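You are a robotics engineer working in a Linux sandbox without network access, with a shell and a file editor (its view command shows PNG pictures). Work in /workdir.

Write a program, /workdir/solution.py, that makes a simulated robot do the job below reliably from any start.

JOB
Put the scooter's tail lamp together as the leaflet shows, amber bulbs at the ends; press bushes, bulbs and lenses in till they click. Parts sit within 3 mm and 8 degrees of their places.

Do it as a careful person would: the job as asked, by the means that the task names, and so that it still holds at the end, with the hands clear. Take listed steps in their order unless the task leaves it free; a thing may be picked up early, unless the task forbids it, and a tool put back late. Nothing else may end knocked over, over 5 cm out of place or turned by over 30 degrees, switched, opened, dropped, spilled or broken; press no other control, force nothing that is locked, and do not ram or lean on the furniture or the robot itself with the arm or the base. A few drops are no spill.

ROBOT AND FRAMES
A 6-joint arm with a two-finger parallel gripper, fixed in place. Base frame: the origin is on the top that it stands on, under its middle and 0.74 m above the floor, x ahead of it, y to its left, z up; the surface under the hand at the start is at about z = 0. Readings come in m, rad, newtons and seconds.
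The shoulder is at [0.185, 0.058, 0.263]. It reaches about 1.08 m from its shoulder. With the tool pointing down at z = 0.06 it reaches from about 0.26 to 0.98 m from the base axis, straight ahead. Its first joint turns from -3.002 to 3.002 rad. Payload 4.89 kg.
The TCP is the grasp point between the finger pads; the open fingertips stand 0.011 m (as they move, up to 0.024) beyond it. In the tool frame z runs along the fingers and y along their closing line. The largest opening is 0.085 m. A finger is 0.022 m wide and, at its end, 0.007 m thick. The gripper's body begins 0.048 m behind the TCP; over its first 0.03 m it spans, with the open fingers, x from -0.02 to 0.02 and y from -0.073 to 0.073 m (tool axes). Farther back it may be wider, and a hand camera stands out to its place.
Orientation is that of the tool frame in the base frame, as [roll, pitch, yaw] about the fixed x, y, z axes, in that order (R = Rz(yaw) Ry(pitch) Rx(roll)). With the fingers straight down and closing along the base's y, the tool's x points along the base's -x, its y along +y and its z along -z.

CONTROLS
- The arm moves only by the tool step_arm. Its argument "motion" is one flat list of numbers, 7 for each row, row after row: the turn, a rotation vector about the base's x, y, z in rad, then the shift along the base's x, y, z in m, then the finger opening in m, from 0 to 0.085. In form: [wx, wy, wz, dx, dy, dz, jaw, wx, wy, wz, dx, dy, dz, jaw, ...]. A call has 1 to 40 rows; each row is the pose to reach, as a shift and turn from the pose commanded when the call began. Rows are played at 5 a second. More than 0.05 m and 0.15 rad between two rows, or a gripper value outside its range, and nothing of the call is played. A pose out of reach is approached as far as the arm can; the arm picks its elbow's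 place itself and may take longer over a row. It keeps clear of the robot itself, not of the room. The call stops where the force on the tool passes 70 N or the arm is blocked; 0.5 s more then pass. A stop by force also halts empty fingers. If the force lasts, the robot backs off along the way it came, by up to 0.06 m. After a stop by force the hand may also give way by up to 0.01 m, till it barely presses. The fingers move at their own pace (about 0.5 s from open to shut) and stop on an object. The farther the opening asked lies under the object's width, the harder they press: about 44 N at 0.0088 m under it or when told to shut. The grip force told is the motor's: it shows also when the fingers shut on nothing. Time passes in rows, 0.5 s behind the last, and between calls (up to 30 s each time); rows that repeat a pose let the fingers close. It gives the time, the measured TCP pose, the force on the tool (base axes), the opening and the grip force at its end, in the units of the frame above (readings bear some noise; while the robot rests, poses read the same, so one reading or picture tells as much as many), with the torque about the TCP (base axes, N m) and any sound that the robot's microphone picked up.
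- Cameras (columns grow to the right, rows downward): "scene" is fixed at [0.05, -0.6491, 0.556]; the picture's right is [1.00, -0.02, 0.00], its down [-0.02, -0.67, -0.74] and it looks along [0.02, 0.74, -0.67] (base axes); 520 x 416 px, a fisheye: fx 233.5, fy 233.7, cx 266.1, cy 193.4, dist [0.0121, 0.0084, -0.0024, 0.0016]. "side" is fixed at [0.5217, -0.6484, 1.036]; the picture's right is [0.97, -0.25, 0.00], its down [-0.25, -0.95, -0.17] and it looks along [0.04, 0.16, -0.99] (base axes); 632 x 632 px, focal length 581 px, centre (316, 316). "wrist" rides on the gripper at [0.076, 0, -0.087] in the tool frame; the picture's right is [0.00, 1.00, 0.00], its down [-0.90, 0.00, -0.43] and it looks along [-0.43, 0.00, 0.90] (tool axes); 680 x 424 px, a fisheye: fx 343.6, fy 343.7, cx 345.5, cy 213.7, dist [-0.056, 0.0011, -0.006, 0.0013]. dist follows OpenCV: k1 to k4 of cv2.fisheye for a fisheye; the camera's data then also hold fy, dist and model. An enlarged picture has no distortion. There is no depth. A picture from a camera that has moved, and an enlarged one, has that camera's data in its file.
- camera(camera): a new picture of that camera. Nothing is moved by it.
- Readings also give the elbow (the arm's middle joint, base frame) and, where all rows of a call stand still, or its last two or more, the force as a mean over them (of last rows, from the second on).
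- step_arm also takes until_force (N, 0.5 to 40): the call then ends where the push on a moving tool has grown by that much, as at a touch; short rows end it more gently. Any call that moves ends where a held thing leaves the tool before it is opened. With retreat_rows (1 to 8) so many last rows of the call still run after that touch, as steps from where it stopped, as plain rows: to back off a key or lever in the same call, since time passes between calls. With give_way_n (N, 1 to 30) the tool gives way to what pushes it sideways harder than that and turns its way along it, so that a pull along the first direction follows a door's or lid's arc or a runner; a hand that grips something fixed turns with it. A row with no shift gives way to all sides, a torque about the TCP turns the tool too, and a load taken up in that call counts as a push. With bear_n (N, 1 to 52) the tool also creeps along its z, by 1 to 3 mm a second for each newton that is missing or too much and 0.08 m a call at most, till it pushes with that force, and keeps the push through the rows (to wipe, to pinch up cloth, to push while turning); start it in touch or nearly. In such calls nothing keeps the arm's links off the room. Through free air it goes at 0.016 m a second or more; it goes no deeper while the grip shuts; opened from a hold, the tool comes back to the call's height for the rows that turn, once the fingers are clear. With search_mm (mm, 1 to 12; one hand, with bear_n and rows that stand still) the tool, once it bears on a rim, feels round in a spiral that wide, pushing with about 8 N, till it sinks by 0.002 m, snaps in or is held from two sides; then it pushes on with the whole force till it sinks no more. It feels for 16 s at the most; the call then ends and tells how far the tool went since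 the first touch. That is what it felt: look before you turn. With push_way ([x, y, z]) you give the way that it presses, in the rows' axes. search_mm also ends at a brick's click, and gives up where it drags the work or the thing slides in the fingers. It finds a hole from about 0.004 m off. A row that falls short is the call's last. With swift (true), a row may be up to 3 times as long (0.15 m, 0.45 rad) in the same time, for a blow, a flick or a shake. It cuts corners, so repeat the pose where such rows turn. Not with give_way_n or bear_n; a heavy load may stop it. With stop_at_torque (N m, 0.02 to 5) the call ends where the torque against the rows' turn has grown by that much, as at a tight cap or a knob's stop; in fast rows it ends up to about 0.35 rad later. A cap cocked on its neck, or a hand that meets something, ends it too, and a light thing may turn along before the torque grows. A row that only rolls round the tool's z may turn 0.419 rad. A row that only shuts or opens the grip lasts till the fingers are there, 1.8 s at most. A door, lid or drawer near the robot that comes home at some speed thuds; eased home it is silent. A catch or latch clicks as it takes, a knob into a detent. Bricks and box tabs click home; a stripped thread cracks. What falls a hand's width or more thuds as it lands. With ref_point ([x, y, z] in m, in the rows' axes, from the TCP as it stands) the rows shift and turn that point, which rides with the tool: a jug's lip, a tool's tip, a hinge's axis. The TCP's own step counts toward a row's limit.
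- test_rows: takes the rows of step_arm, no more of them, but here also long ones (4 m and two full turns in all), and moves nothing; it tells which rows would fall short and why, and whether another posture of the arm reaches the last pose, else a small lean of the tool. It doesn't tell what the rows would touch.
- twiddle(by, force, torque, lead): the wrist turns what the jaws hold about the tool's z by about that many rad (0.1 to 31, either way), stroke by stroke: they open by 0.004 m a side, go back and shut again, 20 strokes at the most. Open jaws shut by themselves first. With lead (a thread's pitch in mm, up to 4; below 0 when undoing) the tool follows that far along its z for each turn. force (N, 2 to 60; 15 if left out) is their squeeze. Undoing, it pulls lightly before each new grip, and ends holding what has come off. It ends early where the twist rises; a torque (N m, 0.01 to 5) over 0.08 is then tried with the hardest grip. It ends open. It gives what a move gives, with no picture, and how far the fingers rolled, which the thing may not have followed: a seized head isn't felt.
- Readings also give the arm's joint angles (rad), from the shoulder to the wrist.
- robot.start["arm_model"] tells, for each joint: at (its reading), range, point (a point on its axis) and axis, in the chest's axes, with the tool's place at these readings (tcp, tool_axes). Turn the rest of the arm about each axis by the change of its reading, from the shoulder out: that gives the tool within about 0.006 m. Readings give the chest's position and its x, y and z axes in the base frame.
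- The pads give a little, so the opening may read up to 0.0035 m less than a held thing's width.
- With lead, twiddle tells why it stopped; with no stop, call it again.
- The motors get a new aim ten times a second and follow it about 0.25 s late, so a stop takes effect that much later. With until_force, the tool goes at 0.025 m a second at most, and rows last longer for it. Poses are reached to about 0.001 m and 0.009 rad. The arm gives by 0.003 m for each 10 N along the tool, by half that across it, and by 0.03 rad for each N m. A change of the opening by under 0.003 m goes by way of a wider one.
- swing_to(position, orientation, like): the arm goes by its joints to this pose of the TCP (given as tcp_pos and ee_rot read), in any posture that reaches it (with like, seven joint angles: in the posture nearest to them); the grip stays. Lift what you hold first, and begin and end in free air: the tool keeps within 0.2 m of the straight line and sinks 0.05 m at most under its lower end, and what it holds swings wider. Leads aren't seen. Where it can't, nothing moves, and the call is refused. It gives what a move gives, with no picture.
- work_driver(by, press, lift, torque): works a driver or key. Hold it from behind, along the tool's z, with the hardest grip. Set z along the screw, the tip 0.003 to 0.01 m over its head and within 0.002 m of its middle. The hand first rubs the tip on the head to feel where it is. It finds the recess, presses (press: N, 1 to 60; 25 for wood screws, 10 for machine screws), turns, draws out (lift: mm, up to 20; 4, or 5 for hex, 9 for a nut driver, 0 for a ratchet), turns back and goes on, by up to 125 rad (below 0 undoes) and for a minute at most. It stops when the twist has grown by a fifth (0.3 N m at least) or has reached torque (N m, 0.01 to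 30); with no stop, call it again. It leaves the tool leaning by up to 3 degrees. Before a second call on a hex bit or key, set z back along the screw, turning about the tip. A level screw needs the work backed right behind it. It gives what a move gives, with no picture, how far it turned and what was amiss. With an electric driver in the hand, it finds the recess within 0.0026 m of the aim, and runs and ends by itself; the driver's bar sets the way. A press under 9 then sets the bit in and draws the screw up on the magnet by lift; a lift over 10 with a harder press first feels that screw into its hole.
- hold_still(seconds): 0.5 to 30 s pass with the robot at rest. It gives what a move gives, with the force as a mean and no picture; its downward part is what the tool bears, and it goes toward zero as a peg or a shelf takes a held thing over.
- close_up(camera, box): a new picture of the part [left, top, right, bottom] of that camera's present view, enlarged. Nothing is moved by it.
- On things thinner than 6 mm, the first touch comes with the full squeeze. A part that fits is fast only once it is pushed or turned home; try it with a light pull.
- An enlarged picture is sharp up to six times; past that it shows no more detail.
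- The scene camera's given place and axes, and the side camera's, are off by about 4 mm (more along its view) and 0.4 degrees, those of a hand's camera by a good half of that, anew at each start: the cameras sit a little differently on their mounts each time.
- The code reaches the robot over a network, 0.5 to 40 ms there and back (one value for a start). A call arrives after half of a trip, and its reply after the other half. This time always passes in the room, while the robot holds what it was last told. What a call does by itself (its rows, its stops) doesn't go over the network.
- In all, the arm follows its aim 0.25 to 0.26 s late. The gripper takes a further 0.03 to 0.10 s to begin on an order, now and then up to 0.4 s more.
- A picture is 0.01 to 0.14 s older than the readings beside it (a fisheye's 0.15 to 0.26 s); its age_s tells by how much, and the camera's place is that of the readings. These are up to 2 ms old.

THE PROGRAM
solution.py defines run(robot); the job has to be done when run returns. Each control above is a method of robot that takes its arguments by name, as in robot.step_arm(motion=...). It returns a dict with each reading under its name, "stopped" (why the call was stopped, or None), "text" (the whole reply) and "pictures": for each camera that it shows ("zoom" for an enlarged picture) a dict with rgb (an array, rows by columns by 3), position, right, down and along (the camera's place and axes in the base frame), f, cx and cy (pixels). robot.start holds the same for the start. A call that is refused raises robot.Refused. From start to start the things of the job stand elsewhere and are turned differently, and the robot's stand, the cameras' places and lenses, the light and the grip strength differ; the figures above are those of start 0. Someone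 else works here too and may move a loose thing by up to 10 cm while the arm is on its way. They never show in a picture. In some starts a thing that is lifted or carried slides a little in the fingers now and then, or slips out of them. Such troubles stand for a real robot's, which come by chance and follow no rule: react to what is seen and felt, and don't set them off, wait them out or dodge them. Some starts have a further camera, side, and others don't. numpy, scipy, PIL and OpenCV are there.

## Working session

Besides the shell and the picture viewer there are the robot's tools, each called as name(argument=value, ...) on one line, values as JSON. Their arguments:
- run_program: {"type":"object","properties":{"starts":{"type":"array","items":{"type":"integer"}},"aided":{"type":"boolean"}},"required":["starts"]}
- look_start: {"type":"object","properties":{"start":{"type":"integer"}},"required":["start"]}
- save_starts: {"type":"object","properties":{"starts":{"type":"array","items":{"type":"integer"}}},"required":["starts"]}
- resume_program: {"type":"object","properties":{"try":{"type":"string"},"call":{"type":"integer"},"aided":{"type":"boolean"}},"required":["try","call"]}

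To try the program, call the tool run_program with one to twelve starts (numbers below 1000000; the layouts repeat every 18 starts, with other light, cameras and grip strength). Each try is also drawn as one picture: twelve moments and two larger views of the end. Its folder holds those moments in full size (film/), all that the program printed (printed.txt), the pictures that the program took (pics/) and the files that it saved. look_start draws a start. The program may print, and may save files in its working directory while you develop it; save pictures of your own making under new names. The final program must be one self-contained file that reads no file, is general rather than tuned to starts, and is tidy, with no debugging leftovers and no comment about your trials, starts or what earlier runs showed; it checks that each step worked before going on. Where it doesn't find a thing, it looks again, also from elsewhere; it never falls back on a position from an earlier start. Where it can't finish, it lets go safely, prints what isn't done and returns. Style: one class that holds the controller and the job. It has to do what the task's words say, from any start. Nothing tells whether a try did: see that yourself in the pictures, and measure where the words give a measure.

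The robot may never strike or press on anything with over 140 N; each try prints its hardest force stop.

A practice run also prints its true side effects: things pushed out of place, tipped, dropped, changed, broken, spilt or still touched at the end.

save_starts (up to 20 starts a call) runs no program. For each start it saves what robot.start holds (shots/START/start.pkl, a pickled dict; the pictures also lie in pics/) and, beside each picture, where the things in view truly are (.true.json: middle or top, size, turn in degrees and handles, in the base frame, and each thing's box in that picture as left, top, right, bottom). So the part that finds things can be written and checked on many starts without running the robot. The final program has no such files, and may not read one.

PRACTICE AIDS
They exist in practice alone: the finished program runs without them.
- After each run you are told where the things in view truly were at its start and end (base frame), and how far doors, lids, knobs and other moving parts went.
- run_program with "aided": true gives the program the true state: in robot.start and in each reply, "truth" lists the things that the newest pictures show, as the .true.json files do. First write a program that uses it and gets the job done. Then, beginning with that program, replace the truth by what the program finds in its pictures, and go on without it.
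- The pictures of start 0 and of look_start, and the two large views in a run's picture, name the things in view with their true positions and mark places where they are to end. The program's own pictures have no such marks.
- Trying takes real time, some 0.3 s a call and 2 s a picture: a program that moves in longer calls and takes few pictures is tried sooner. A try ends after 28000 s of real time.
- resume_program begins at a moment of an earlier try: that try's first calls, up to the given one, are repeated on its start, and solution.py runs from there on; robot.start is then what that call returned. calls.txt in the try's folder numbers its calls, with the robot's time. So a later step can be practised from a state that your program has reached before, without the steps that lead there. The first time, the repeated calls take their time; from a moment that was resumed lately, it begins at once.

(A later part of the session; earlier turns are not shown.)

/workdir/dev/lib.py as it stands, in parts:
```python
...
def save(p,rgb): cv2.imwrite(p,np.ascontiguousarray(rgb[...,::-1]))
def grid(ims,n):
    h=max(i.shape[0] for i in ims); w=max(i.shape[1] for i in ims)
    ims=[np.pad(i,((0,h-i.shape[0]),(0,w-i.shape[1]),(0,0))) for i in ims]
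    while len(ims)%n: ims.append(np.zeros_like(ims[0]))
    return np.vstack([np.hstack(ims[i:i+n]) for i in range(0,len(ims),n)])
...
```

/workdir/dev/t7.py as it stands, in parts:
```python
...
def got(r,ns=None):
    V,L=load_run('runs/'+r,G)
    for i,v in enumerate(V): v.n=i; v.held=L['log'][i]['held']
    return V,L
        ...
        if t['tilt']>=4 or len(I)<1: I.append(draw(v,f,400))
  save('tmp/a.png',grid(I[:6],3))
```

```bash
cd /workdir; grep -A40 '== red lens' runs/020_start12/trace.txt | cut -c1-135 | head -16; echo; grep -A7 '== blue bush 0.062' runs/020_start10/trace.txt | cut -c1-140; grep -A5 '== blue bush 0.062' runs/016_start10/trace.txt | cut -c1-140; grep -B4 -A1 'finger met' runs/020_start11/trace.txt | cut -c1-140; grep -E 'seat|lowered' runs/020_start{6,12}/trace.txt | cut -c1-160 | cut -d: -f2 | tail -9
cat > dev/t10.py <<'E'
import sys; sys.path.insert(0,'dev')
from t7 import *
r=sys.argv[1]; V,L=got(r); I=[]
for n in map(int,sys.argv[2].split(',')):
    v=V[n]; im=cv2.resize(v.rgb.astype(np.uint8),(300,300),interpolation=cv2.INTER_AREA); cv2.putText(im,str(n),(3,14),0,.5,(0,255,0),1); I.append(im)
save('tmp/a.png',grid(I,4))
E
python3 dev/t10.py 020_start10 37,38,39,40
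```

```text
== red lens 0 554.3
   (call 530)
   examined [103, 104] [303.  135.9  13.6] z [-0.  0.  1.] [0.74 0.65]  err [ 0.2  0.1 -0.9] tilt 0
  drag [0.291 0.136 0.066 0.    0.5   0.   ] [-0.013 -0.032  0.   ]
   examined [105, 106] [294.9 112.5  13.6] z [ 0. -0.  1.] [0.87 0.79]  err [ 0.6 -0.7 -0.9] tilt 0
  drag [0.29  0.11  0.065 0.524 0.25  0.   ] [-0.013 -0.032  0.   ]
   examined [107, 108] [285.2  86.9  13.8] z [-0.  0.  1.] [0.87 0.87]  err [ 0.1 -0.1 -0.7] tilt 0
  grasp [ 0.282  0.076  0.025  4.539 -0.9    0.1  ] 0.071 0.0011
red lens: there is no clear way; trying again
   examined [109, 110] [284.8  87.2  13.6] z [ 0. -0.  1.] [0.88 0.75]  err [-0.3  0.1 -0.9] tilt 0
  grasp [ 0.282  0.077  0.025  4.54  -0.9    0.1  ] 0.071 0.0014
red lens: there is no clear way; trying again
   examined [111, 112] [284.7  86.8  13.6] z [-0.  0.  1.] [0.86 0.81]  err [-0.4 -0.2 -0.9] tilt 0
  grasp [ 0.282  0.08   0.024  4.54  -0.9    0.1  ] 0.071 0.0006
red lens: there is no clear way; trying again
   examined [113, 114] [284.5  87.2  13.8] z [ 0. -0.  1.] [0.73 0.76]  err [-0.6  0.1 -0.7] tilt 0

== blue bush 0.062 165.0
   (call 135)
   examined NONE [39, 40]
   examined NONE [42, 43]
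   examined NONE [45, 46]
   examined NONE [61, 62]
   examined NONE [63, 64]
   examined NONE [65, 66]
== blue bush 0.062 123.9
   examined [30, 31] [328.6 -58.3   9. ] z [-0.  0.  1.] [0.67 0.77]  err [-0.1  0.   0.4] tilt 0
  grasp [ 0.318 -0.058  0.032  0.     0.5    0.   ] 0.03 0.0046
   pregrasp [32] [329.8 -58.    9. ] z [-0.  0.  1.] [0.88] moved [1.2 0.3 0. ] err [1.1 0.3 0.4] tilt 0
  grip [ 0.3 -0.  -0.1] 0.0171 17.9 held [ 2.1 -0.2 24.4]
   inhand 33 | 0.82 [ 0.1 -0.   0. ] [ 0. -0. -0.] | 0.94 [-1.1 -0.1  1.9] [ 0.  -4.1 -0. ] err [ 0.4 -0.2  0.6] tilt 0
   (call 298)
   examined [67, 68] [ 27.3 -58.8  16.5] z [-0. -0.  1.] [0.95 0.76]  err [ 0.9 -0.5  0.3] tilt 0
  grasp [ 0.027 -0.059  0.045  0.     0.     0.   ] 0.03 0.0024
   pregrasp [69] [ 27.3 -58.9  16.5] z [-0. -0.  1.] [0.75] moved [-0. -0.  0.] err [ 0.9 -0.6  0.3] tilt 0
amber bulb: a finger met something; trying again
   examined [70, 71] [ 27.3 -58.6  16.5] z [-0.  0.  1.] [0.94 0.83]  err [ 1.  -0.3  0.3] tilt 0
  lowered to [ 0.1 -1.2 14.2] [0.6, -0.2, 1.0]
   seat [57, 58] [ 0.1 -0.4 32.6] z [ 0.01 -0.    1.  ] [0.92 0.92] moved [ 0.1 -0.4  0.6] err [-0.5 -0.4  0.1] tilt 0
  lowered to [ 0.7 -0.4  6.4] [-0.2, 0.1, 0.5]
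   seat [79, 80] [-78.9  -0.3  39.3] z [ 0.09 -0.    1.  ] [0.98 0.97] moved [ 2.1 -0.3  3.8] err [-0.3 -0.4 -0.2] tilt 6
   seat [81, 82] [-81.3  -0.   36. ] z [0.01 0.   1.  ] [0.97 0.91] moved [-0.3 -0.   0.5] err [ 0.1 -0.2 -0.5] tilt 0
  lowered to [-0.3 -0.1  4.3] [0.9, -0.6, 0.0]
   seat [87, 88] [80.4 -0.4 36. ] z [ 0.01 -0.    1.  ] [0.98 0.94] moved [-0.6 -0.4  0.5] err [ 0.6 -0.2 -0.5] tilt 0
  lowered to [0.8 0.4 3.9] [-0.8, 0.2, -0.9]
   seat [93, 94] [ 0.1  0.1 35.9] z [0.01 0.   1.  ] [0.98 0.97] moved [0.1 0.1 0.4] err [-0.5  0.2 -0.6] tilt 0
```

View /workdir/tmp/a.png

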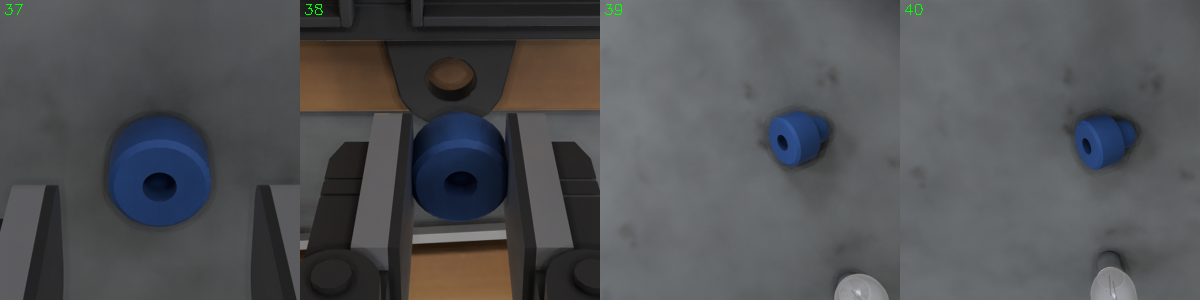

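```bash
cd /workdir; ls; wc -l src/*.py; cat src/00_head.py src/10_geometry.py src/15_kinds.py
```

```text
dev
pics
runs
shots
solution.py
src
start0
tmp
   22 src/00_head.py
  103 src/10_geometry.py
  108 src/15_kinds.py
   68 src/20_camera.py
   96 src/30_lamp.py
  222 src/40_parts.py
   85 src/50_bench.py
  724 src/60_job.py
 1428 total
"""Puts a scooter's tail lamp together: bushes, reflectors, bulbs, seals and lenses, in the leaflet's order.

All looking is done with the wrist camera. Once the lamp is found, everything is reckoned in the lamp's
frame: the origin is on the bench under its middle, x runs along it and y points to its lugs.
Lengths are in metres, angles in radians, forces in newtons.
"""
import itertools
from contextlib import suppress
from types import SimpleNamespace as Record

import cv2
import numpy as np
from scipy.optimize import least_squares
from scipy.spatial.transform import Rotation

# The housing, in the lamp's frame.
SOCKETS, SOCKET_TOP, SOCKET_BORE, SOCKET_WIDTH = (-0.081, -0.02, 0.02, 0.081), 0.034, 0.0092, 0.0147
LUGS, LUG_Y, LUG_TOP = (-0.062, 0.062), 0.047, 0.023
COLLAR_TOP = 0.04
WIDEST = 0.085


# ---------------------------------------------------------------- geometry

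UP = np.array([0.0, 0.0, 1.0])
DOWNWARD = np.diag([-1.0, 1.0, -1.0])


def wrap(angle, period=2 * np.pi):
    return (angle + period / 2) % period - period / 2


def unit(vector):
    return vector / (np.linalg.norm(vector, axis=-1, keepdims=True) + 1e-12)


def about_z(angle):
    c, s = np.cos(angle), np.sin(angle)
    return np.array([[c, -s, 0.0], [s, c, 0.0], [0.0, 0.0, 1.0]])


def about_y(angle):
    c, s = np.cos(angle), np.sin(angle)
    return np.array([[c, 0.0, s], [0.0, 1.0, 0.0], [-s, 0.0, c]])


def turn(rotvec):
    return Rotation.from_rotvec(rotvec).as_matrix()


def turn_between(first, second):
    return Rotation.from_matrix(second @ first.T).as_rotvec()


def tool_axes(poses):
    """A pose is x, y, z, heading, lean and roll. The camera faces the heading; a lean tips the fingers that way too."""
    matrices = Rotation.from_euler("ZYX", np.reshape(poses, (-1, 6))[:, 3:] * [1, -1, 1]).as_matrix() @ DOWNWARD
    return matrices.reshape(*np.shape(poses)[:-1], 3, 3)


def pose_of(position, axes):
    return np.r_[position, Rotation.from_matrix(axes @ DOWNWARD).as_euler("ZYX") * [1, -1, 1]]


def in_tool_frames(poses, points):
    """Where points that ride with the tool are at each of several poses."""
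    return points @ tool_axes(poses).transpose(0, 2, 1) + poses[:, None, :3]


def raised(poses, height):
    return poses + np.array([0, 0, height, 0, 0, 0])


def steps(start, end, length, angle=0.135):
    """Poses along a straight move, the start left out."""
    way = end - start
    count = int(np.ceil(max(np.linalg.norm(way[:3]) / length, np.linalg.norm(way[3:]) / angle, 1)))
    return start + way * np.arange(1, count + 1)[:, None] / count


def steps_through(bends, length, angle):
    return np.vstack([steps(start, end, length, angle) for start, end in zip(bends, bends[1:])])


def ranked(options, costs, usable):
    return options[usable][np.argsort(costs[usable])]


def ring(radius, z, count=32):
    angles = np.arange(count) * 2 * np.pi / count
    return np.stack([radius * np.cos(angles), radius * np.sin(angles), np.full(count, z)], -1)


def corners(length, width, z):
    return np.array([[x * length / 2, y * width / 2, z] for x, y in ((1, 1), (-1, 1), (-1, -1), (1, -1))])


def along_edges(points):
    """The points of a loop, with more put between them."""
    return np.concatenate([points + (np.roll(points, 1, 0) - points) * share for share in (0, 0.25, 0.5, 0.75)])


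def fingertip(opening):
    """How far the fingertips stand beyond the TCP; they swing on parallel links."""
    return np.sqrt(0.0575 ** 2 - (opening / 2 - 0.0057) ** 2) - 0.033


def finger_points(opening):
    """Points on the outside of the finger at +y, in the tool frame."""
    sections = ((0.0, 0.011, 0.0075), (0.008, 0.011, 0.0075), (0.016, 0.011, 0.009), (0.026, 0.011, 0.012),
                (0.036, 0.0135, 0.016), (0.045, 0.0195, 0.031), (0.057, 0.0195, 0.033))
    return np.array([[x * half, opening / 2 + y * thick, fingertip(opening) - back]
                     for back, half, thick in sections for x in (-1, -0.33, 0.33, 1) for y in (0, 1)])


def hand_balls(opening):
    """The fingers and the rest of the hand as balls (x, y, z, radius) in the tool frame."""
    balls = [(x, side * y, z, 0) for x, y, z in finger_points(opening) for side in (-1, 1)]
    balls += [(0, 0, z, 0.045) for z in np.arange(-0.095, -0.2, -0.025)] + [(0, 0, -0.242, 0.066)]
    balls += [(x, y, z, 0.012) for x in (-0.008, 0.008) for y in (-0.063, 0.063) for z in (-0.055, -0.072, -0.088)]
    balls += [(-0.054, y, z, 0.008) for y in (-0.017, 0, 0.017) for z in (-0.082, -0.1, -0.12)]
    balls += [(x, y, z, 0.009) for y in (-0.011, 0.011) for x, z in ((0.075, -0.084), (0.095, -0.094), (0.086, -0.115))]
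    return np.array(balls)


# ---------------------------------------------------------------- the parts
# A part is a kind with a position (the middle of its foot) and axes. A kind's pieces are convex clouds of
# points as the camera sees them; with a `line` (a half width) it shows as a bright rim instead of a patch.

def lathe(*profile):
    return np.concatenate([ring(radius, z, 24) for radius, z in profile])


def bush():
    head = lathe((0.009, 0.0086), (0.009, 0.0172), (0.0085, 0.0177))
    return Record(name="blue bush", family="bush", look="blue", size=(0.017, 0.017, 0.018), line=None,
                  pieces=[head, lathe((0.0049, 0), (0.0049, 0.0086))], seats=[(x, LUG_Y, 0.015) for x in LUGS])


def reflector(name, length, places):
    return Record(name=name, family="reflector", look="pale", size=(length, 0.047, 0.024), line=0.0008,
                  pieces=[corners(length - 0.0013, 0.0457, 0.024)], seats=[(x, 0, 0.02) for x in places])


def bulb(name, look, radius, places):
    glass = lathe(*[(radius * np.sin(a), 0.0232 + 0.0124 * np.cos(a)) for a in np.linspace(0.2, 2.5, 9)])
    return Record(name=name, family="bulb", look=look, size=(0.017, 0.017, 0.033), line=None,
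                  pieces=[glass, lathe((0.0045, 0), (0.0045, 0.012))], seats=[(x, 0, 0.0235) for x in places])


def seal(name, length, places):
    return Record(name=name, family="seal", look="pale", size=(length, 0.059, 0.003), line=0.0015,
                  pieces=[corners(length - 0.0028, 0.0562, 0.0033)], seats=[(x, 0, 0.034) for x in places])


def lens(name, look, length, places):
    sections = [corners(length - inset - a, 0.058 - inset - b, z) for a, b in ((0, 0.003), (0.003, 0))
                for inset, z in ((0.0006, 0), (0.0006, 0.0242), (0.0028, 0.027))]
    return Record(name=name, family="lens", look=look, size=(length, 0.058, 0.027), line=None,
                  pieces=[np.concatenate(sections)], seats=[(x, 0, 0.037) for x in places])


ENDS = (SOCKETS[0], SOCKETS[-1])
KINDS = [bush(),
         reflector("square reflector", 0.047, ENDS), reflector("long reflector", 0.083, [0]),
         bulb("amber bulb", "amber", 0.0085, ENDS), bulb("clear bulb", "pale", 0.0089, SOCKETS[1:3]),
         seal("square seal", 0.059, ENDS), seal("long seal", 0.095, [0]),
         lens("amber lens", "amber", 0.058, ENDS), lens("red lens", "red", 0.094, [0])]


# For each family: the height on the part that the pads take, how far the tips reach past that, how far the fingers
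# are told to close under its width, the heights of its foot while it is looked at over its seat and on first
# touching that, the push, and whether it clicks.
HANDLING = {family: Record(**dict(zip(("height", "depth", "squeeze", "hover", "rim", "push", "clicks"), values)))
            for family, values in {"bush": (0.013, 0.0033, 0.006, 0.035, LUG_TOP, 10, True),
                                   "reflector": (0.022, 0.003, 0.005, 0.056, SOCKET_TOP, 8, False),
                                   "bulb": (0.023, 0.005, 0.005, 0.056, SOCKET_TOP, 8, True),
                                   "seal": (0.0015, 0.0045, 0.004, 0.07, COLLAR_TOP, 6, False),
                                   "lens": (0.016, 0.006, 0.008, 0.07, COLLAR_TOP, 12, True)}.items()}


def is_round(kind):
    return kind.family in ("bush", "bulb")


def placed(part, points):
    return points @ part.axes.T + part.position


def middle_of(part):
    return placed(part, UP * part.kind.size[2] / 2)


def moved(part, change):
    """The part shifted by change[:3] and turned about its middle by change[3:]."""
    spin, middle = turn(change[3:]), middle_of(part)
    return Record(**{**vars(part), "position": middle + change[:3] + spin @ (part.position - middle), "axes": spin @ part.axes})


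def body_of(part):
    """Points that enclose a part."""
    length, width, height = part.kind.size
    if is_round(part.kind):
        return placed(part, np.concatenate(part.kind.pieces).clip(None, height))
    return placed(part, np.concatenate([corners(length, width, 0), corners(length, width, height)]))


def seen_from(pose, part):
    """A part's place in the tool frame."""
    axes = tool_axes(pose)
    return Record(kind=part.kind, position=(part.position - pose[:3]) @ axes, axes=axes.T @ part.axes)


def carried_at(pose, held):
    """Where a part that is given in the tool frame is with the tool at a pose."""
    axes = tool_axes(pose)
    return Record(kind=held.kind, position=pose[:3] + axes @ held.position, axes=axes @ held.axes)


def squared_up(held):
    """The same part in the tool frame, with its y along the fingers' closing line as far as its symmetry allows."""
    z = held.axes[:, 2]
    ways = [np.array([0, 1, 0]) - z[1] * z] if is_round(held.kind) else [*held.axes.T[:2], *-held.axes.T[:2]]
    y = unit(max(ways, key=lambda way: way[1]))
    return Record(kind=held.kind, position=held.position, axes=np.stack([np.cross(y, z), y, z], -1))


def pose_holding(held, position, heading, tilt=0.0):
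    """The tool's pose that has a held part's foot at a position, tilted toward the heading."""
    axes = about_z(heading) @ about_y(tilt) @ held.axes.T
    return pose_of(position - axes @ held.position, axes)
```

```bash
cd /workdir; cat src/60_job.py | head -420
```

```text
# ---------------------------------------------------------------- the controller and the job

class Setback(Exception):
    """A step went wrong in a way that calls for a new look and another attempt."""


class Lost(Setback):
    """Something was not found although it was looked for everywhere."""


class LampAssembler:
    NEAR, FAR = 0.19, 0.31

    def __init__(self, robot):
        self.robot = robot
        self.origin, self.frame, self.mount_error = np.zeros(3), np.eye(3), np.zeros(6)
        self.jaw, self.held, self.clicks = WIDEST, None, 0
        self.loose, self.seated, self.last_seen = [], [], None
        self.tint, self.signs, self.bench, self.layers = None, None, None, None
        self.read(robot.start)

        model = robot.start["arm_model"]
        points, axes = np.array(model["point"]), np.array(model["axis"])
        links = [np.linalg.norm(np.cross(points[j] - points[i], axes[i])) for i, j in ((1, 3), (3, 4))]
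        self.arm = Record(shoulder=robot.start["chest position"] + points[0], stretch=sum(links),
                          offset=(points[6] - points[0]) @ axes[1], wrist=abs((points[6] - points[5]) @ axes[5]),
                          hand=abs((model["tcp"] - points[5]) @ axes[6]))
        view = self.view_of(robot.start, "wrist")
        self.camera = Record(position=(view.position - view.tcp) @ view.tool, axes=view.axes @ view.tool, f=view.f,
                             centre=view.centre, dist=view.dist, size=np.array(view.rgb.shape[1::-1]))

    # ------------------------------------------------------------ the arm

    def read(self, reply):
        self.reply = reply
        axes = self.frame.T @ Rotation.from_euler("xyz", reply["ee_rot"]).as_matrix()
        self.pose = pose_of((reply["tcp_pos"] - self.origin) @ self.frame, axes)

    def shoulder(self):
        return (self.arm.shoulder - self.origin) @ self.frame

    def posture(self, poses):
        """For tool poses: whether the arm reaches them, its first and last joint, and where its wrist begins."""
        arm, axes, shoulder = self.arm, tool_axes(poses), self.shoulder()
        centre = poses[..., :3] - arm.hand * axes[..., 2] - shoulder
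        radius = np.hypot(centre[..., 0], centre[..., 1])
        first = np.arctan2(centre[..., 1], centre[..., 0]) - np.arcsin(np.minimum(arm.offset / radius, 1))
        across = np.stack([-np.sin(first), np.cos(first), np.zeros_like(first)], -1)
        link = unit(np.cross(axes[..., 2], across))
        wrist = centre - arm.wrist * link - arm.offset * across
        last = np.arctan2((np.cross(axes[..., 0], link) * axes[..., 2]).sum(-1), -(link * axes[..., 0]).sum(-1))
        reached = (radius > 0.24) & (np.linalg.norm(wrist, axis=-1) < arm.stretch - 0.006) & (abs(last) < 2.9)
        return Record(reached=reached, first=first, last=last, wrist=wrist + shoulder)

    def room(self, poses, opening, held=None):
        """The least gap that the hand, the wrist and a held part have at each pose; -1 where it is out of reach."""
        balls = hand_balls(opening)
        if held:
            points = along_edges(body_of(held)[::5 if is_round(held.kind) else 1])
            balls = np.concatenate([balls, np.pad(points, ((0, 0), (0, 1)))])
        posture = self.posture(poses)
        gaps = np.full(len(poses), -1.0)
        if posture.reached.any():
            poses, wrist = poses[posture.reached], posture.wrist[posture.reached]
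            hand = clearance(self.layers, in_tool_frames(poses, balls[:, :3])) - balls[:, 3]
            gaps[posture.reached] = np.minimum(hand.min(1), clearance(self.layers[:-1], wrist[None])[0] - 0.085)
        return gaps

    def wrist_turn(self, poses):
        return abs(self.posture(poses).last - self.reply["joint angles"][-1])

    def unwound(self, goal):
        """The goal with its heading counted the way round that the last joint can turn."""
        here, there = self.posture(self.pose), self.posture(goal)
        expected = wrap(there.first - here.first) - (there.last - self.reply["joint angles"][-1])
        return np.r_[goal[:3], self.pose[3] + expected + wrap(goal[3] - self.pose[3] - expected), goal[4:]]

    def motion_to(self, poses):
        axes = tool_axes(self.pose)
        rows = [np.r_[self.frame @ turn_between(axes, tool_axes(pose)), self.frame @ (pose - self.pose)[:3], self.jaw] for pose in poses]
        return np.ravel(rows).tolist()

    def play(self, poses, **options):
        """Moves through poses and counts the clicks that are heard. Gives the reason if the move was stopped."""
        for first in range(0, len(poses), 20):
            if first and np.linalg.norm((poses[first - 1] - self.pose)[:3]) > 0.008:
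                return "the arm fell short"
            self.read(self.robot.step_arm(motion=self.motion_to(poses[first:first + 20]), **options))
            self.debug_move(options)  #D
            heard = self.reply.get("heard", "")
            self.clicks += heard.count("snap") - heard.count("pop")
            if self.reply["stopped"]:
                return self.reply["stopped"]
        return None

    def stay(self, rows, **options):
        return self.play([self.pose] * rows, **options)

    def line(self, goal, length=0.04, **options):
        goal = np.r_[goal[:3], self.pose[3] + wrap(goal[3] - self.pose[3]), goal[4:]]
        return self.play(np.vstack([steps(self.pose, goal, length), goal]), **options)

    def settle(self, goal, within=0.0006):
        for _ in range(3):
            if np.linalg.norm((goal - self.pose)[:2]) > within or abs(goal[2] - self.pose[2]) > 1.5 * within:
                self.line(goal, 0.01)

    def rise(self, height):
        goal = raised(self.pose, height)
        for _ in range(2):
            if not self.line(goal, 0.008):
                break

    def set_jaw(self, opening):
        self.jaw = float(np.clip(opening, 0, WIDEST))
        self.stay(3)

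    def route(self, goal, opening, above):
        """The bends of the lowest clear way to a goal: up, across (toward the lamp first, if need be) and down."""
        ends = np.array([self.pose, self.unwound(goal)])
        balls = hand_balls(opening)
        beside_walls = sample(self.layers[-1], cells_of(in_tool_frames(ends, balls[:, :3]))) - balls[:, 3]
        needed = np.clip(beside_walls.min() - 0.002, -0.003, 0.005)
        for ceiling, inward in ((0.13, 0), (0.2, 0.1), (0.34, 0), (0.34, 0.1), (0.34, 0.25)):
            for height in np.arange(0.03, ceiling, 0.01):
                high = ends.copy()
                high[:, 2] = np.maximum(ends[:, 2] + [0, above], height)
                inner = high.copy()
                way = [0, -0.06] - high[:, :2]
                inner[:, :2] += unit(way) * np.minimum(np.linalg.norm(way, axis=1), inward)[:, None]
                bends = [ends[0], high[0], inner[0], inner[1], high[1], ends[1]]
                poses = steps_through(bends[1:-1], 0.012, 0.1)
                if self.posture(poses).reached.all() and self.room(raised(poses, -0.007), opening, self.held).min() > needed:
                    if "fall short" not in self.robot.test_rows(motion=self.motion_to(steps_through(bends, 0.1, 0.3)[-40:]))["text"]:
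                        return bends
                    print("   falls short", goal.round(2), ceiling, inward)  #D
                    break
        return None

    def first_way(self, goals, opening, above=0.0):
        """Of goals in order of preference, the number of the first that a way leads to, and that way."""
        left = np.arange(len(goals))
        for _ in range(6):
            if len(left):
                bends = self.route(goals[left[0]], opening, above)
                if bends:
                    return left[0], bends
                left = left[np.linalg.norm(wrap(goals[left] - goals[left[0]]) * [8, 8, 8, 1, 2, 2], axis=1) > 0.35]
        raise Setback("there is no clear way")

    def travel(self, goals, opening=None):
        """Goes to the first of some poses that a way leads to; the fingers take a new opening once they have risen."""
        goals = np.reshape(goals, (-1, 6))
        number, bends = self.first_way(goals, max(self.jaw, opening or 0))
        if bends[1][2] - bends[0][2] > 0.003 and opening not in (None, self.jaw):
            self.rise(bends[1][2] - bends[0][2])
            bends = bends[1:]
        self.jaw = self.jaw if opening is None else opening
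        legs = [np.vstack([steps(a, b, 0.04 if np.hypot(*(b - a)[:2]) > 0.001 else 0.02), b])
                for a, b in zip(bends, bends[1:]) if np.linalg.norm(b - a) > 0.001]
        stopped = self.play(np.vstack(legs + [bends[-1]]))
        self.mind_grip()
        if stopped or np.linalg.norm((self.pose - bends[-1])[:3]) > 0.012:
            raise Setback("a move ended early")
        return goals[number]

    # ------------------------------------------------------------ looking

    def view_of(self, reply, name):
        picture = reply["pictures"][name]
        u, _, vt = np.linalg.svd(np.array([picture["right"], picture["down"], picture["along"]]))
        view = Record(rgb=picture["rgb"].astype(np.float32), position=(picture["position"] - self.origin) @ self.frame,
                      axes=u @ vt @ self.frame, f=np.array([picture["f"], picture.get("fy", picture["f"])]),
                      centre=np.array([picture["cx"], picture["cy"]]), dist=picture.get("dist"),
                      tcp=self.pose[:3], tool=tool_axes(self.pose), opening=self.reply["opening"])
        self.debug_picture(reply, name, view)  #D
        return remounted(view, self.mount_error)

    def zoom(self, target, width):
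        """An enlarged picture of about `width` around a point."""
        camera = self.camera
        local = (target - self.pose[:3]) @ tool_axes(self.pose)
        half = min(camera.f[0] * np.arctan(width / 2 / np.linalg.norm(local - camera.position)), camera.size.min() / 2)
        middle = np.clip(project(camera, local), half, camera.size - half)
        view = self.view_of(self.robot.close_up(camera="wrist", box=np.r_[middle - half, middle + half].tolist()), "zoom")
        return view if self.tint is None else add_tones(view, self.tint)

    def viewpoints(self, target, distance, headings, pitches):
        """Poses whose camera looks at a target from a distance, its view pitched up from straight down."""
        camera = self.camera
        squint = np.arctan2(-camera.axes[2, 0], camera.axes[2, 2])
        poses = np.array([[0, 0, 0, heading, pitch - squint, 0] for heading in headings for pitch in pitches])
        poses[:, :3] = target - tool_axes(poses) @ (camera.position + distance * camera.axes[2])
        return poses

    def look_at(self, target, distance, width, other=None):
        """A picture of a place from as nearly above as there is room for, or from well aside of another view."""
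        poses = np.concatenate([self.viewpoints(target, distance * stretch, np.arange(24) * np.pi / 12, (0, 0.2, 0.45, 0.6, 0.8, 1.0))
                                for stretch in (1, 1.25, 1.6)])
        along = tool_axes(poses) @ self.camera.axes[2]
        cost = np.arccos(-along[:, 2].clip(-1, 1)) + 0.15 * self.wrist_turn(poses) + 2 * (np.arange(len(poses)) // (len(poses) // 3))
        if other:
            cost += 8 * np.maximum(0.45 - np.arccos((along @ other.axes[2]).clip(-1, 1)), 0)
        self.travel(ranked(poses, cost, self.room(raised(poses, -0.008), WIDEST) > 0.008), WIDEST)
        view = self.zoom(target, width)
        self.signs += bench_signs(view)
        return view

    def look_twice(self, target, width):
        first = self.look_at(target, self.NEAR, width)
        return [first, self.look_at(target, self.NEAR, width, first)]

    def rechart(self, without=None):
        """Brings the heights up to date with what is known, leaving out the part that is being taken."""
        parts = self.loose + self.seated
        self.bench = chart(self.signs, parts)
        heights = self.bench.heights
        if without and is_round(without.kind) and without.position[2] > 0.003:
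            heights = np.where(self.bench.wood, np.minimum(heights, 0.013 if without.kind.family == "bush" else 1), heights)
        self.layers = distance_layers(np.maximum.reduce([heights] + [block_of(body_of(part)) for part in parts if part is not without]))

    # ------------------------------------------------------------ the lamp

    def scan(self):
        """Swings over the bench, high up, till two pictures agree on the lamp. Gives its middle and yaw, and the wide pictures."""
        foot = self.arm.shoulder * [1, 1, 0]
        headings = np.arange(-1.05, 1.1, 0.35) * (1 if self.pose[1] < foot[1] else -1)
        self.line(raised(self.pose, 0.36 - self.pose[2]))
        views, earlier = [], []
        for distance in (0.72, 0.52, 0.9):
            for heading in headings:
                goal = np.r_[foot + about_z(heading) @ [0.42, 0, 0.36], heading, distance - 0.62, 0]
                self.play(np.vstack([steps(self.pose, self.unwound(goal), 0.04), goal, goal]))
                views.append(self.view_of(self.robot.camera(camera="wrist"), "wrist"))
                ahead = foot + about_z(heading) @ [distance, 0, 0]
                found = lamp_candidates(self.zoom(ahead, 0.65), ahead[:2] - 0.45, ahead[:2] + 0.45, 0.001)[:3]
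                for _, middle, yaw in found:
                    if any(np.linalg.norm(middle - other) < 0.015 for _, other, _ in earlier):
                        return middle, yaw, views
                earlier += found
            headings = headings[::-1]
        raise Setback("the lamp was not found")

    def take_frame(self, middle, yaw, views):
        """Reckons from the lamp's frame from now on, and charts the bench anew from the views."""
        turned = about_z(yaw)
        self.origin, self.frame = self.origin + self.frame @ middle, self.frame @ turned
        self.read(self.reply)
        for view in views:
            view.position, view.tcp = (view.position - middle) @ turned, (view.tcp - middle) @ turned
            view.axes, view.tool = view.axes @ turned, turned.T @ view.tool
        self.signs = sum(bench_signs(add_tones(view, self.tint)).astype(np.uint16) for view in views)
        self.rechart()

    def find_lamp(self):
        """Finds the lamp, then measures its place and the camera's mounting error from several sides."""
        middle, yaw, wide = self.scan()
        self.tint = bench_tint(wide[-1], middle)
        bearing = np.arctan2(*(middle - self.arm.shoulder)[1::-1])
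        goal = self.unwound(self.viewpoints(middle + UP * SOCKET_TOP, 0.34, [bearing], [0.3])[0])
        self.play(np.vstack([steps(self.pose, goal, 0.04), goal, goal]))
        close = [self.zoom(middle + UP * SOCKET_TOP, 0.3)]
        for _, middle, yaw in lamp_candidates(close[0], middle[:2] - 0.15, middle[:2] + 0.15, 0.0005)[:1] or [(0, middle, yaw)]:
            self.take_frame(middle, facing_lugs(close[0], middle, yaw), wide + close)
        sides = ((1.57, 0.44, 0.19), (0.8, 0.8, 0.24), (0, 0.44, 0.22), (-1.57, 0.44, 0.19), (-2.3, 0.3, 0.22))
        for swing in (0, 0.4, -0.4):
            for heading, pitch, distance in sides:
                poses = self.viewpoints(UP * SOCKET_TOP, distance, heading + swing + np.array([0, 0.3, -0.3]), [pitch])
                with suppress(Setback):
                    self.travel(poses[self.room(poses, WIDEST) > 0.012])
                    close.append(self.zoom(UP * SOCKET_TOP, 0.2))
            middle, yaw, error, misfit = calibrate(close, np.zeros(3), 0.0)
            print("LAMP", (self.origin + self.frame @ middle).round(4), np.degrees(yaw + np.arctan2(self.frame[1, 0], self.frame[0, 0])).round(2), (error * 1e3).round(1), round(misfit, 2), len(close))  #D
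            if len(close) >= 5 and misfit < 1:
                self.mount_error = error
                self.take_frame(middle, yaw, [remounted(view, error) for view in wide + close])
                return
        raise Setback("the lamp could not be measured")

    # ------------------------------------------------------------ knowing where the parts are

    def wanted(self):
        return [kind for kind in KINDS if sum(part.kind is kind for part in self.seated) < len(kind.seats)]

    def is_seated(self, part):
        return any(np.linalg.norm((middle_of(part) - middle_of(other))[:2]) < 0.012 for other in self.seated if other.kind is part.kind)

    def forget(self, part):
        self.loose = [other for other in self.loose if other is not part]

    def believe(self, part):
        """Takes a part into the list of loose ones, unless a better match lies in its way."""
        def overlaps(other):
            reach = 0.4 * sum(max(thing.kind.size[1], 0.022) for thing in (part, other))
            return np.linalg.norm((middle_of(part) - middle_of(other))[:2]) < reach

        rivals = [other for other in self.loose if overlaps(other)]
        if all(other.score < part.score for other in rivals):
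            self.loose = [other for other in self.loose if not overlaps(other)] + [part]

    def notice(self, view, around, radius, kinds):
        for kind in kinds:
            for part, *_ in spot_parts(view, kind, around, radius):
                x, y, _ = middle = middle_of(part)
                on_bench = sample(self.bench.bench.astype(np.float32), cells_of(middle)[None, None])[0, 0] > 0.5
                if on_bench and (abs(x) > 0.11 or abs(y) > 0.03) and part.score > (0.78 if kind.line else 0.5) and not self.is_seated(part):
                    self.believe(part)

    def search(self, around, radius, kind=None, distance=FAR):
        """Looks over the bench within `radius` of a place: all of it, or till a part of the given kind shows."""
        open_cells = np.linalg.norm((GRID - around)[..., :2], axis=-1) < radius
        open_cells &= abs(np.linalg.norm((GRID - self.shoulder())[..., :2], axis=-1) - 0.66) < 0.46
        known = [id(part) for part in self.loose]
        for _ in range(16):
            self.rechart()
            open_cells &= self.bench.in_front
            left = cv2.blur((open_cells & (self.bench.bench | self.bench.unseen)).astype(np.float32), (100, 100))
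            if left.max() < 0.03 or any(part.kind is kind and id(part) not in known for part in self.loose):
                break
            worth = np.where(open_cells, left * (1 - 0.7 * np.linalg.norm((GRID - self.pose[:3])[..., :2], axis=-1)), -1)
            target = GRID.reshape(-1, 3)[worth.argmax()].astype(float)
            open_cells &= np.linalg.norm(GRID - target, axis=-1) > 0.06
            try:
                view = self.look_at(target, distance, 0.45)
            except Setback:
                continue
            self.rechart()
            self.notice(view, target, 0.17, self.wanted())
            in_sight = sample(view.sight, project(view, GRID + UP * 0.012), 0.0) > 0.5
            open_cells &= ~(shaped(in_sight, cv2.MORPH_ERODE, 0.036) & (abs(GRID - target).max(-1) < 0.17))
        self.rechart()

    def examine(self, kind, around, radius):
        """Looks closely at a place from two sides. Gives the loose part of a kind that lies there, or None."""
        views = self.look_twice(around, kind.size[0] + 2 * radius + 0.03)
        part = locate(kind, views, around, radius, self.is_seated)
        self.debug_part("examined", part, views)  #D
        if part:
            part = along_rest(views[0], part) if kind.family == "seal" else part
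            part.score += 1
            self.believe(part)
        return part

    def looks_for(self, kind):
        """Looks ever more widely for a part of a kind, pausing after each look."""
        if self.last_seen is not None:
            if (abs(self.last_seen[:2]) < [0.15, 0.09]).all():
                yield self.examine(kind, np.r_[self.last_seen[0], 0, SOCKET_TOP], 0.06)
            yield self.search(self.last_seen, 0.15, kind)
        yield self.search(np.zeros(3), 0.45, kind)
        for x in (ENDS[0], 0, ENDS[1]):
            yield self.examine(kind, np.r_[x, 0, SOCKET_TOP], 0.06)
        yield self.search(np.zeros(3), 0.6, kind, 0.26)

    def find(self, kind):
        """A loose part of a kind with its exact pose."""
        def promise(part):
            return min(part.score, 0.8) + 0.3 * part.axes[2, 2] - np.linalg.norm(middle_of(part) - self.pose[:3])

        def is_open(part):
            return part.kind is kind and sum(np.linalg.norm(middle_of(part) - place) < 0.015 for place in empty) < 2

        looks, empty = self.looks_for(kind), []
        while len(empty) < 12:
            self.rechart()
            guess = max(filter(is_open, self.loose), key=promise, default=None)
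            if guess:
                self.forget(guess)
                part = self.examine(kind, middle_of(guess), 0.025)
                if part:
                    return part
                empty.append(middle_of(guess))
                self.search(empty[-1], 0.15, kind)
            elif next(looks, False) is False:
                break
        raise Lost(f"no {kind.name} was found")

    # ------------------------------------------------------------ taking hold

    def grasps(self, part, leans):
        """The ways to grip a part with the given leans that leave room for the hand, best first."""
        kind, handling, axis = part.kind, HANDLING[part.kind.family], part.axes[:, 2]
        width = kind.size[1]
        if is_round(kind):
            headings = np.arange(24) * np.pi / 12 if abs(axis[2]) > 0.97 else np.arctan2(axis[1], axis[0]) + np.array([0, np.pi])
        else:
            four_ways = kind.size[0] == width and not (kind.family == "seal" and part.position[2] > 0.004)
            headings = np.arctan2(part.axes[1, 0], part.axes[0, 0]) + np.arange(0, 4, 1 if four_ways else 2) * np.pi / 2
        contact = placed(part, UP * handling.height)
        plain = leans == [0] and axis[2] > 0.97
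        options = np.array(list(itertools.product(
            headings, leans, [0] if is_round(kind) else [0, 0.1, -0.1], [0, 0.002, -0.002] + ([] if plain else [0.0045, -0.0045]),
            {min(handling.depth, contact[2] - 0.0008), min(handling.depth if plain else 0.0025, contact[2] - 0.0008)})))
        poses = np.pad(options[:, :3], ((0, 0), (3, 0)))
        pads = np.stack([options[:, 3], np.zeros(len(options)), fingertip(width) - options[:, 4] - abs(options[:, 2]) * width / 2], -1)
        poses[:, :3] = contact - (tool_axes(poses) @ pads[..., None])[..., 0]
        cost = 0.1 * self.wrist_turn(poses) + abs(options[:, 1:4]) @ [1, 20, 150] + 200 * (handling.depth - options[:, 4])
        closed = np.where(self.posture(raised(poses, 0.045)).reached, self.room(poses, width), -1)
        found = []
        for spare, extra in ((0.013, 0), (0.008, 0.4)):
            gaps = np.minimum(closed, self.room(poses, width + spare))
            found += [Record(pose=poses[i], opening=width + spare, cost=cost[i] + extra + 350 * max(0.006 - gaps[i], 0), gap=gaps[i])
                      for i in np.nonzero(gaps > 0.0005)[0]]
        return sorted(found, key=lambda grasp: grasp.cost)

    def resting_pose(self, held):
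        """How to set a held part down at the origin: upright if the hand allows, else on its side. Gives a cost too."""
        lying = postures(held.kind, 0)[-1][0][:, 2]
        options = []
        for tilt in [0] + ([np.arccos(lying[2]), -np.arccos(lying[2])] if is_round(held.kind) else []):
            pose = pose_holding(held, np.zeros(3), 0.0, tilt)
            pose[2] -= body_of(carried_at(pose, held))[:, 2].min()
            balls = hand_balls(held.kind.size[1])
            heights = (balls[:, :3] @ tool_axes(pose).T)[:, 2] + pose[2] - balls[:, 3]
            drop = max(0.0008 - heights.min(), 0)
            if drop <= (0.006 if tilt or held.kind.family == "seal" else 0.0005) and abs(wrap(pose[3])) < 1 and abs(pose[4]) < 1:
                options.append((4 * (tilt != 0) + 500 * drop + abs(pose[4]), raised(pose, drop)))
        return min(options, key=lambda option: option[0], default=(np.inf, None))

    def choose_grasp(self, part):
```

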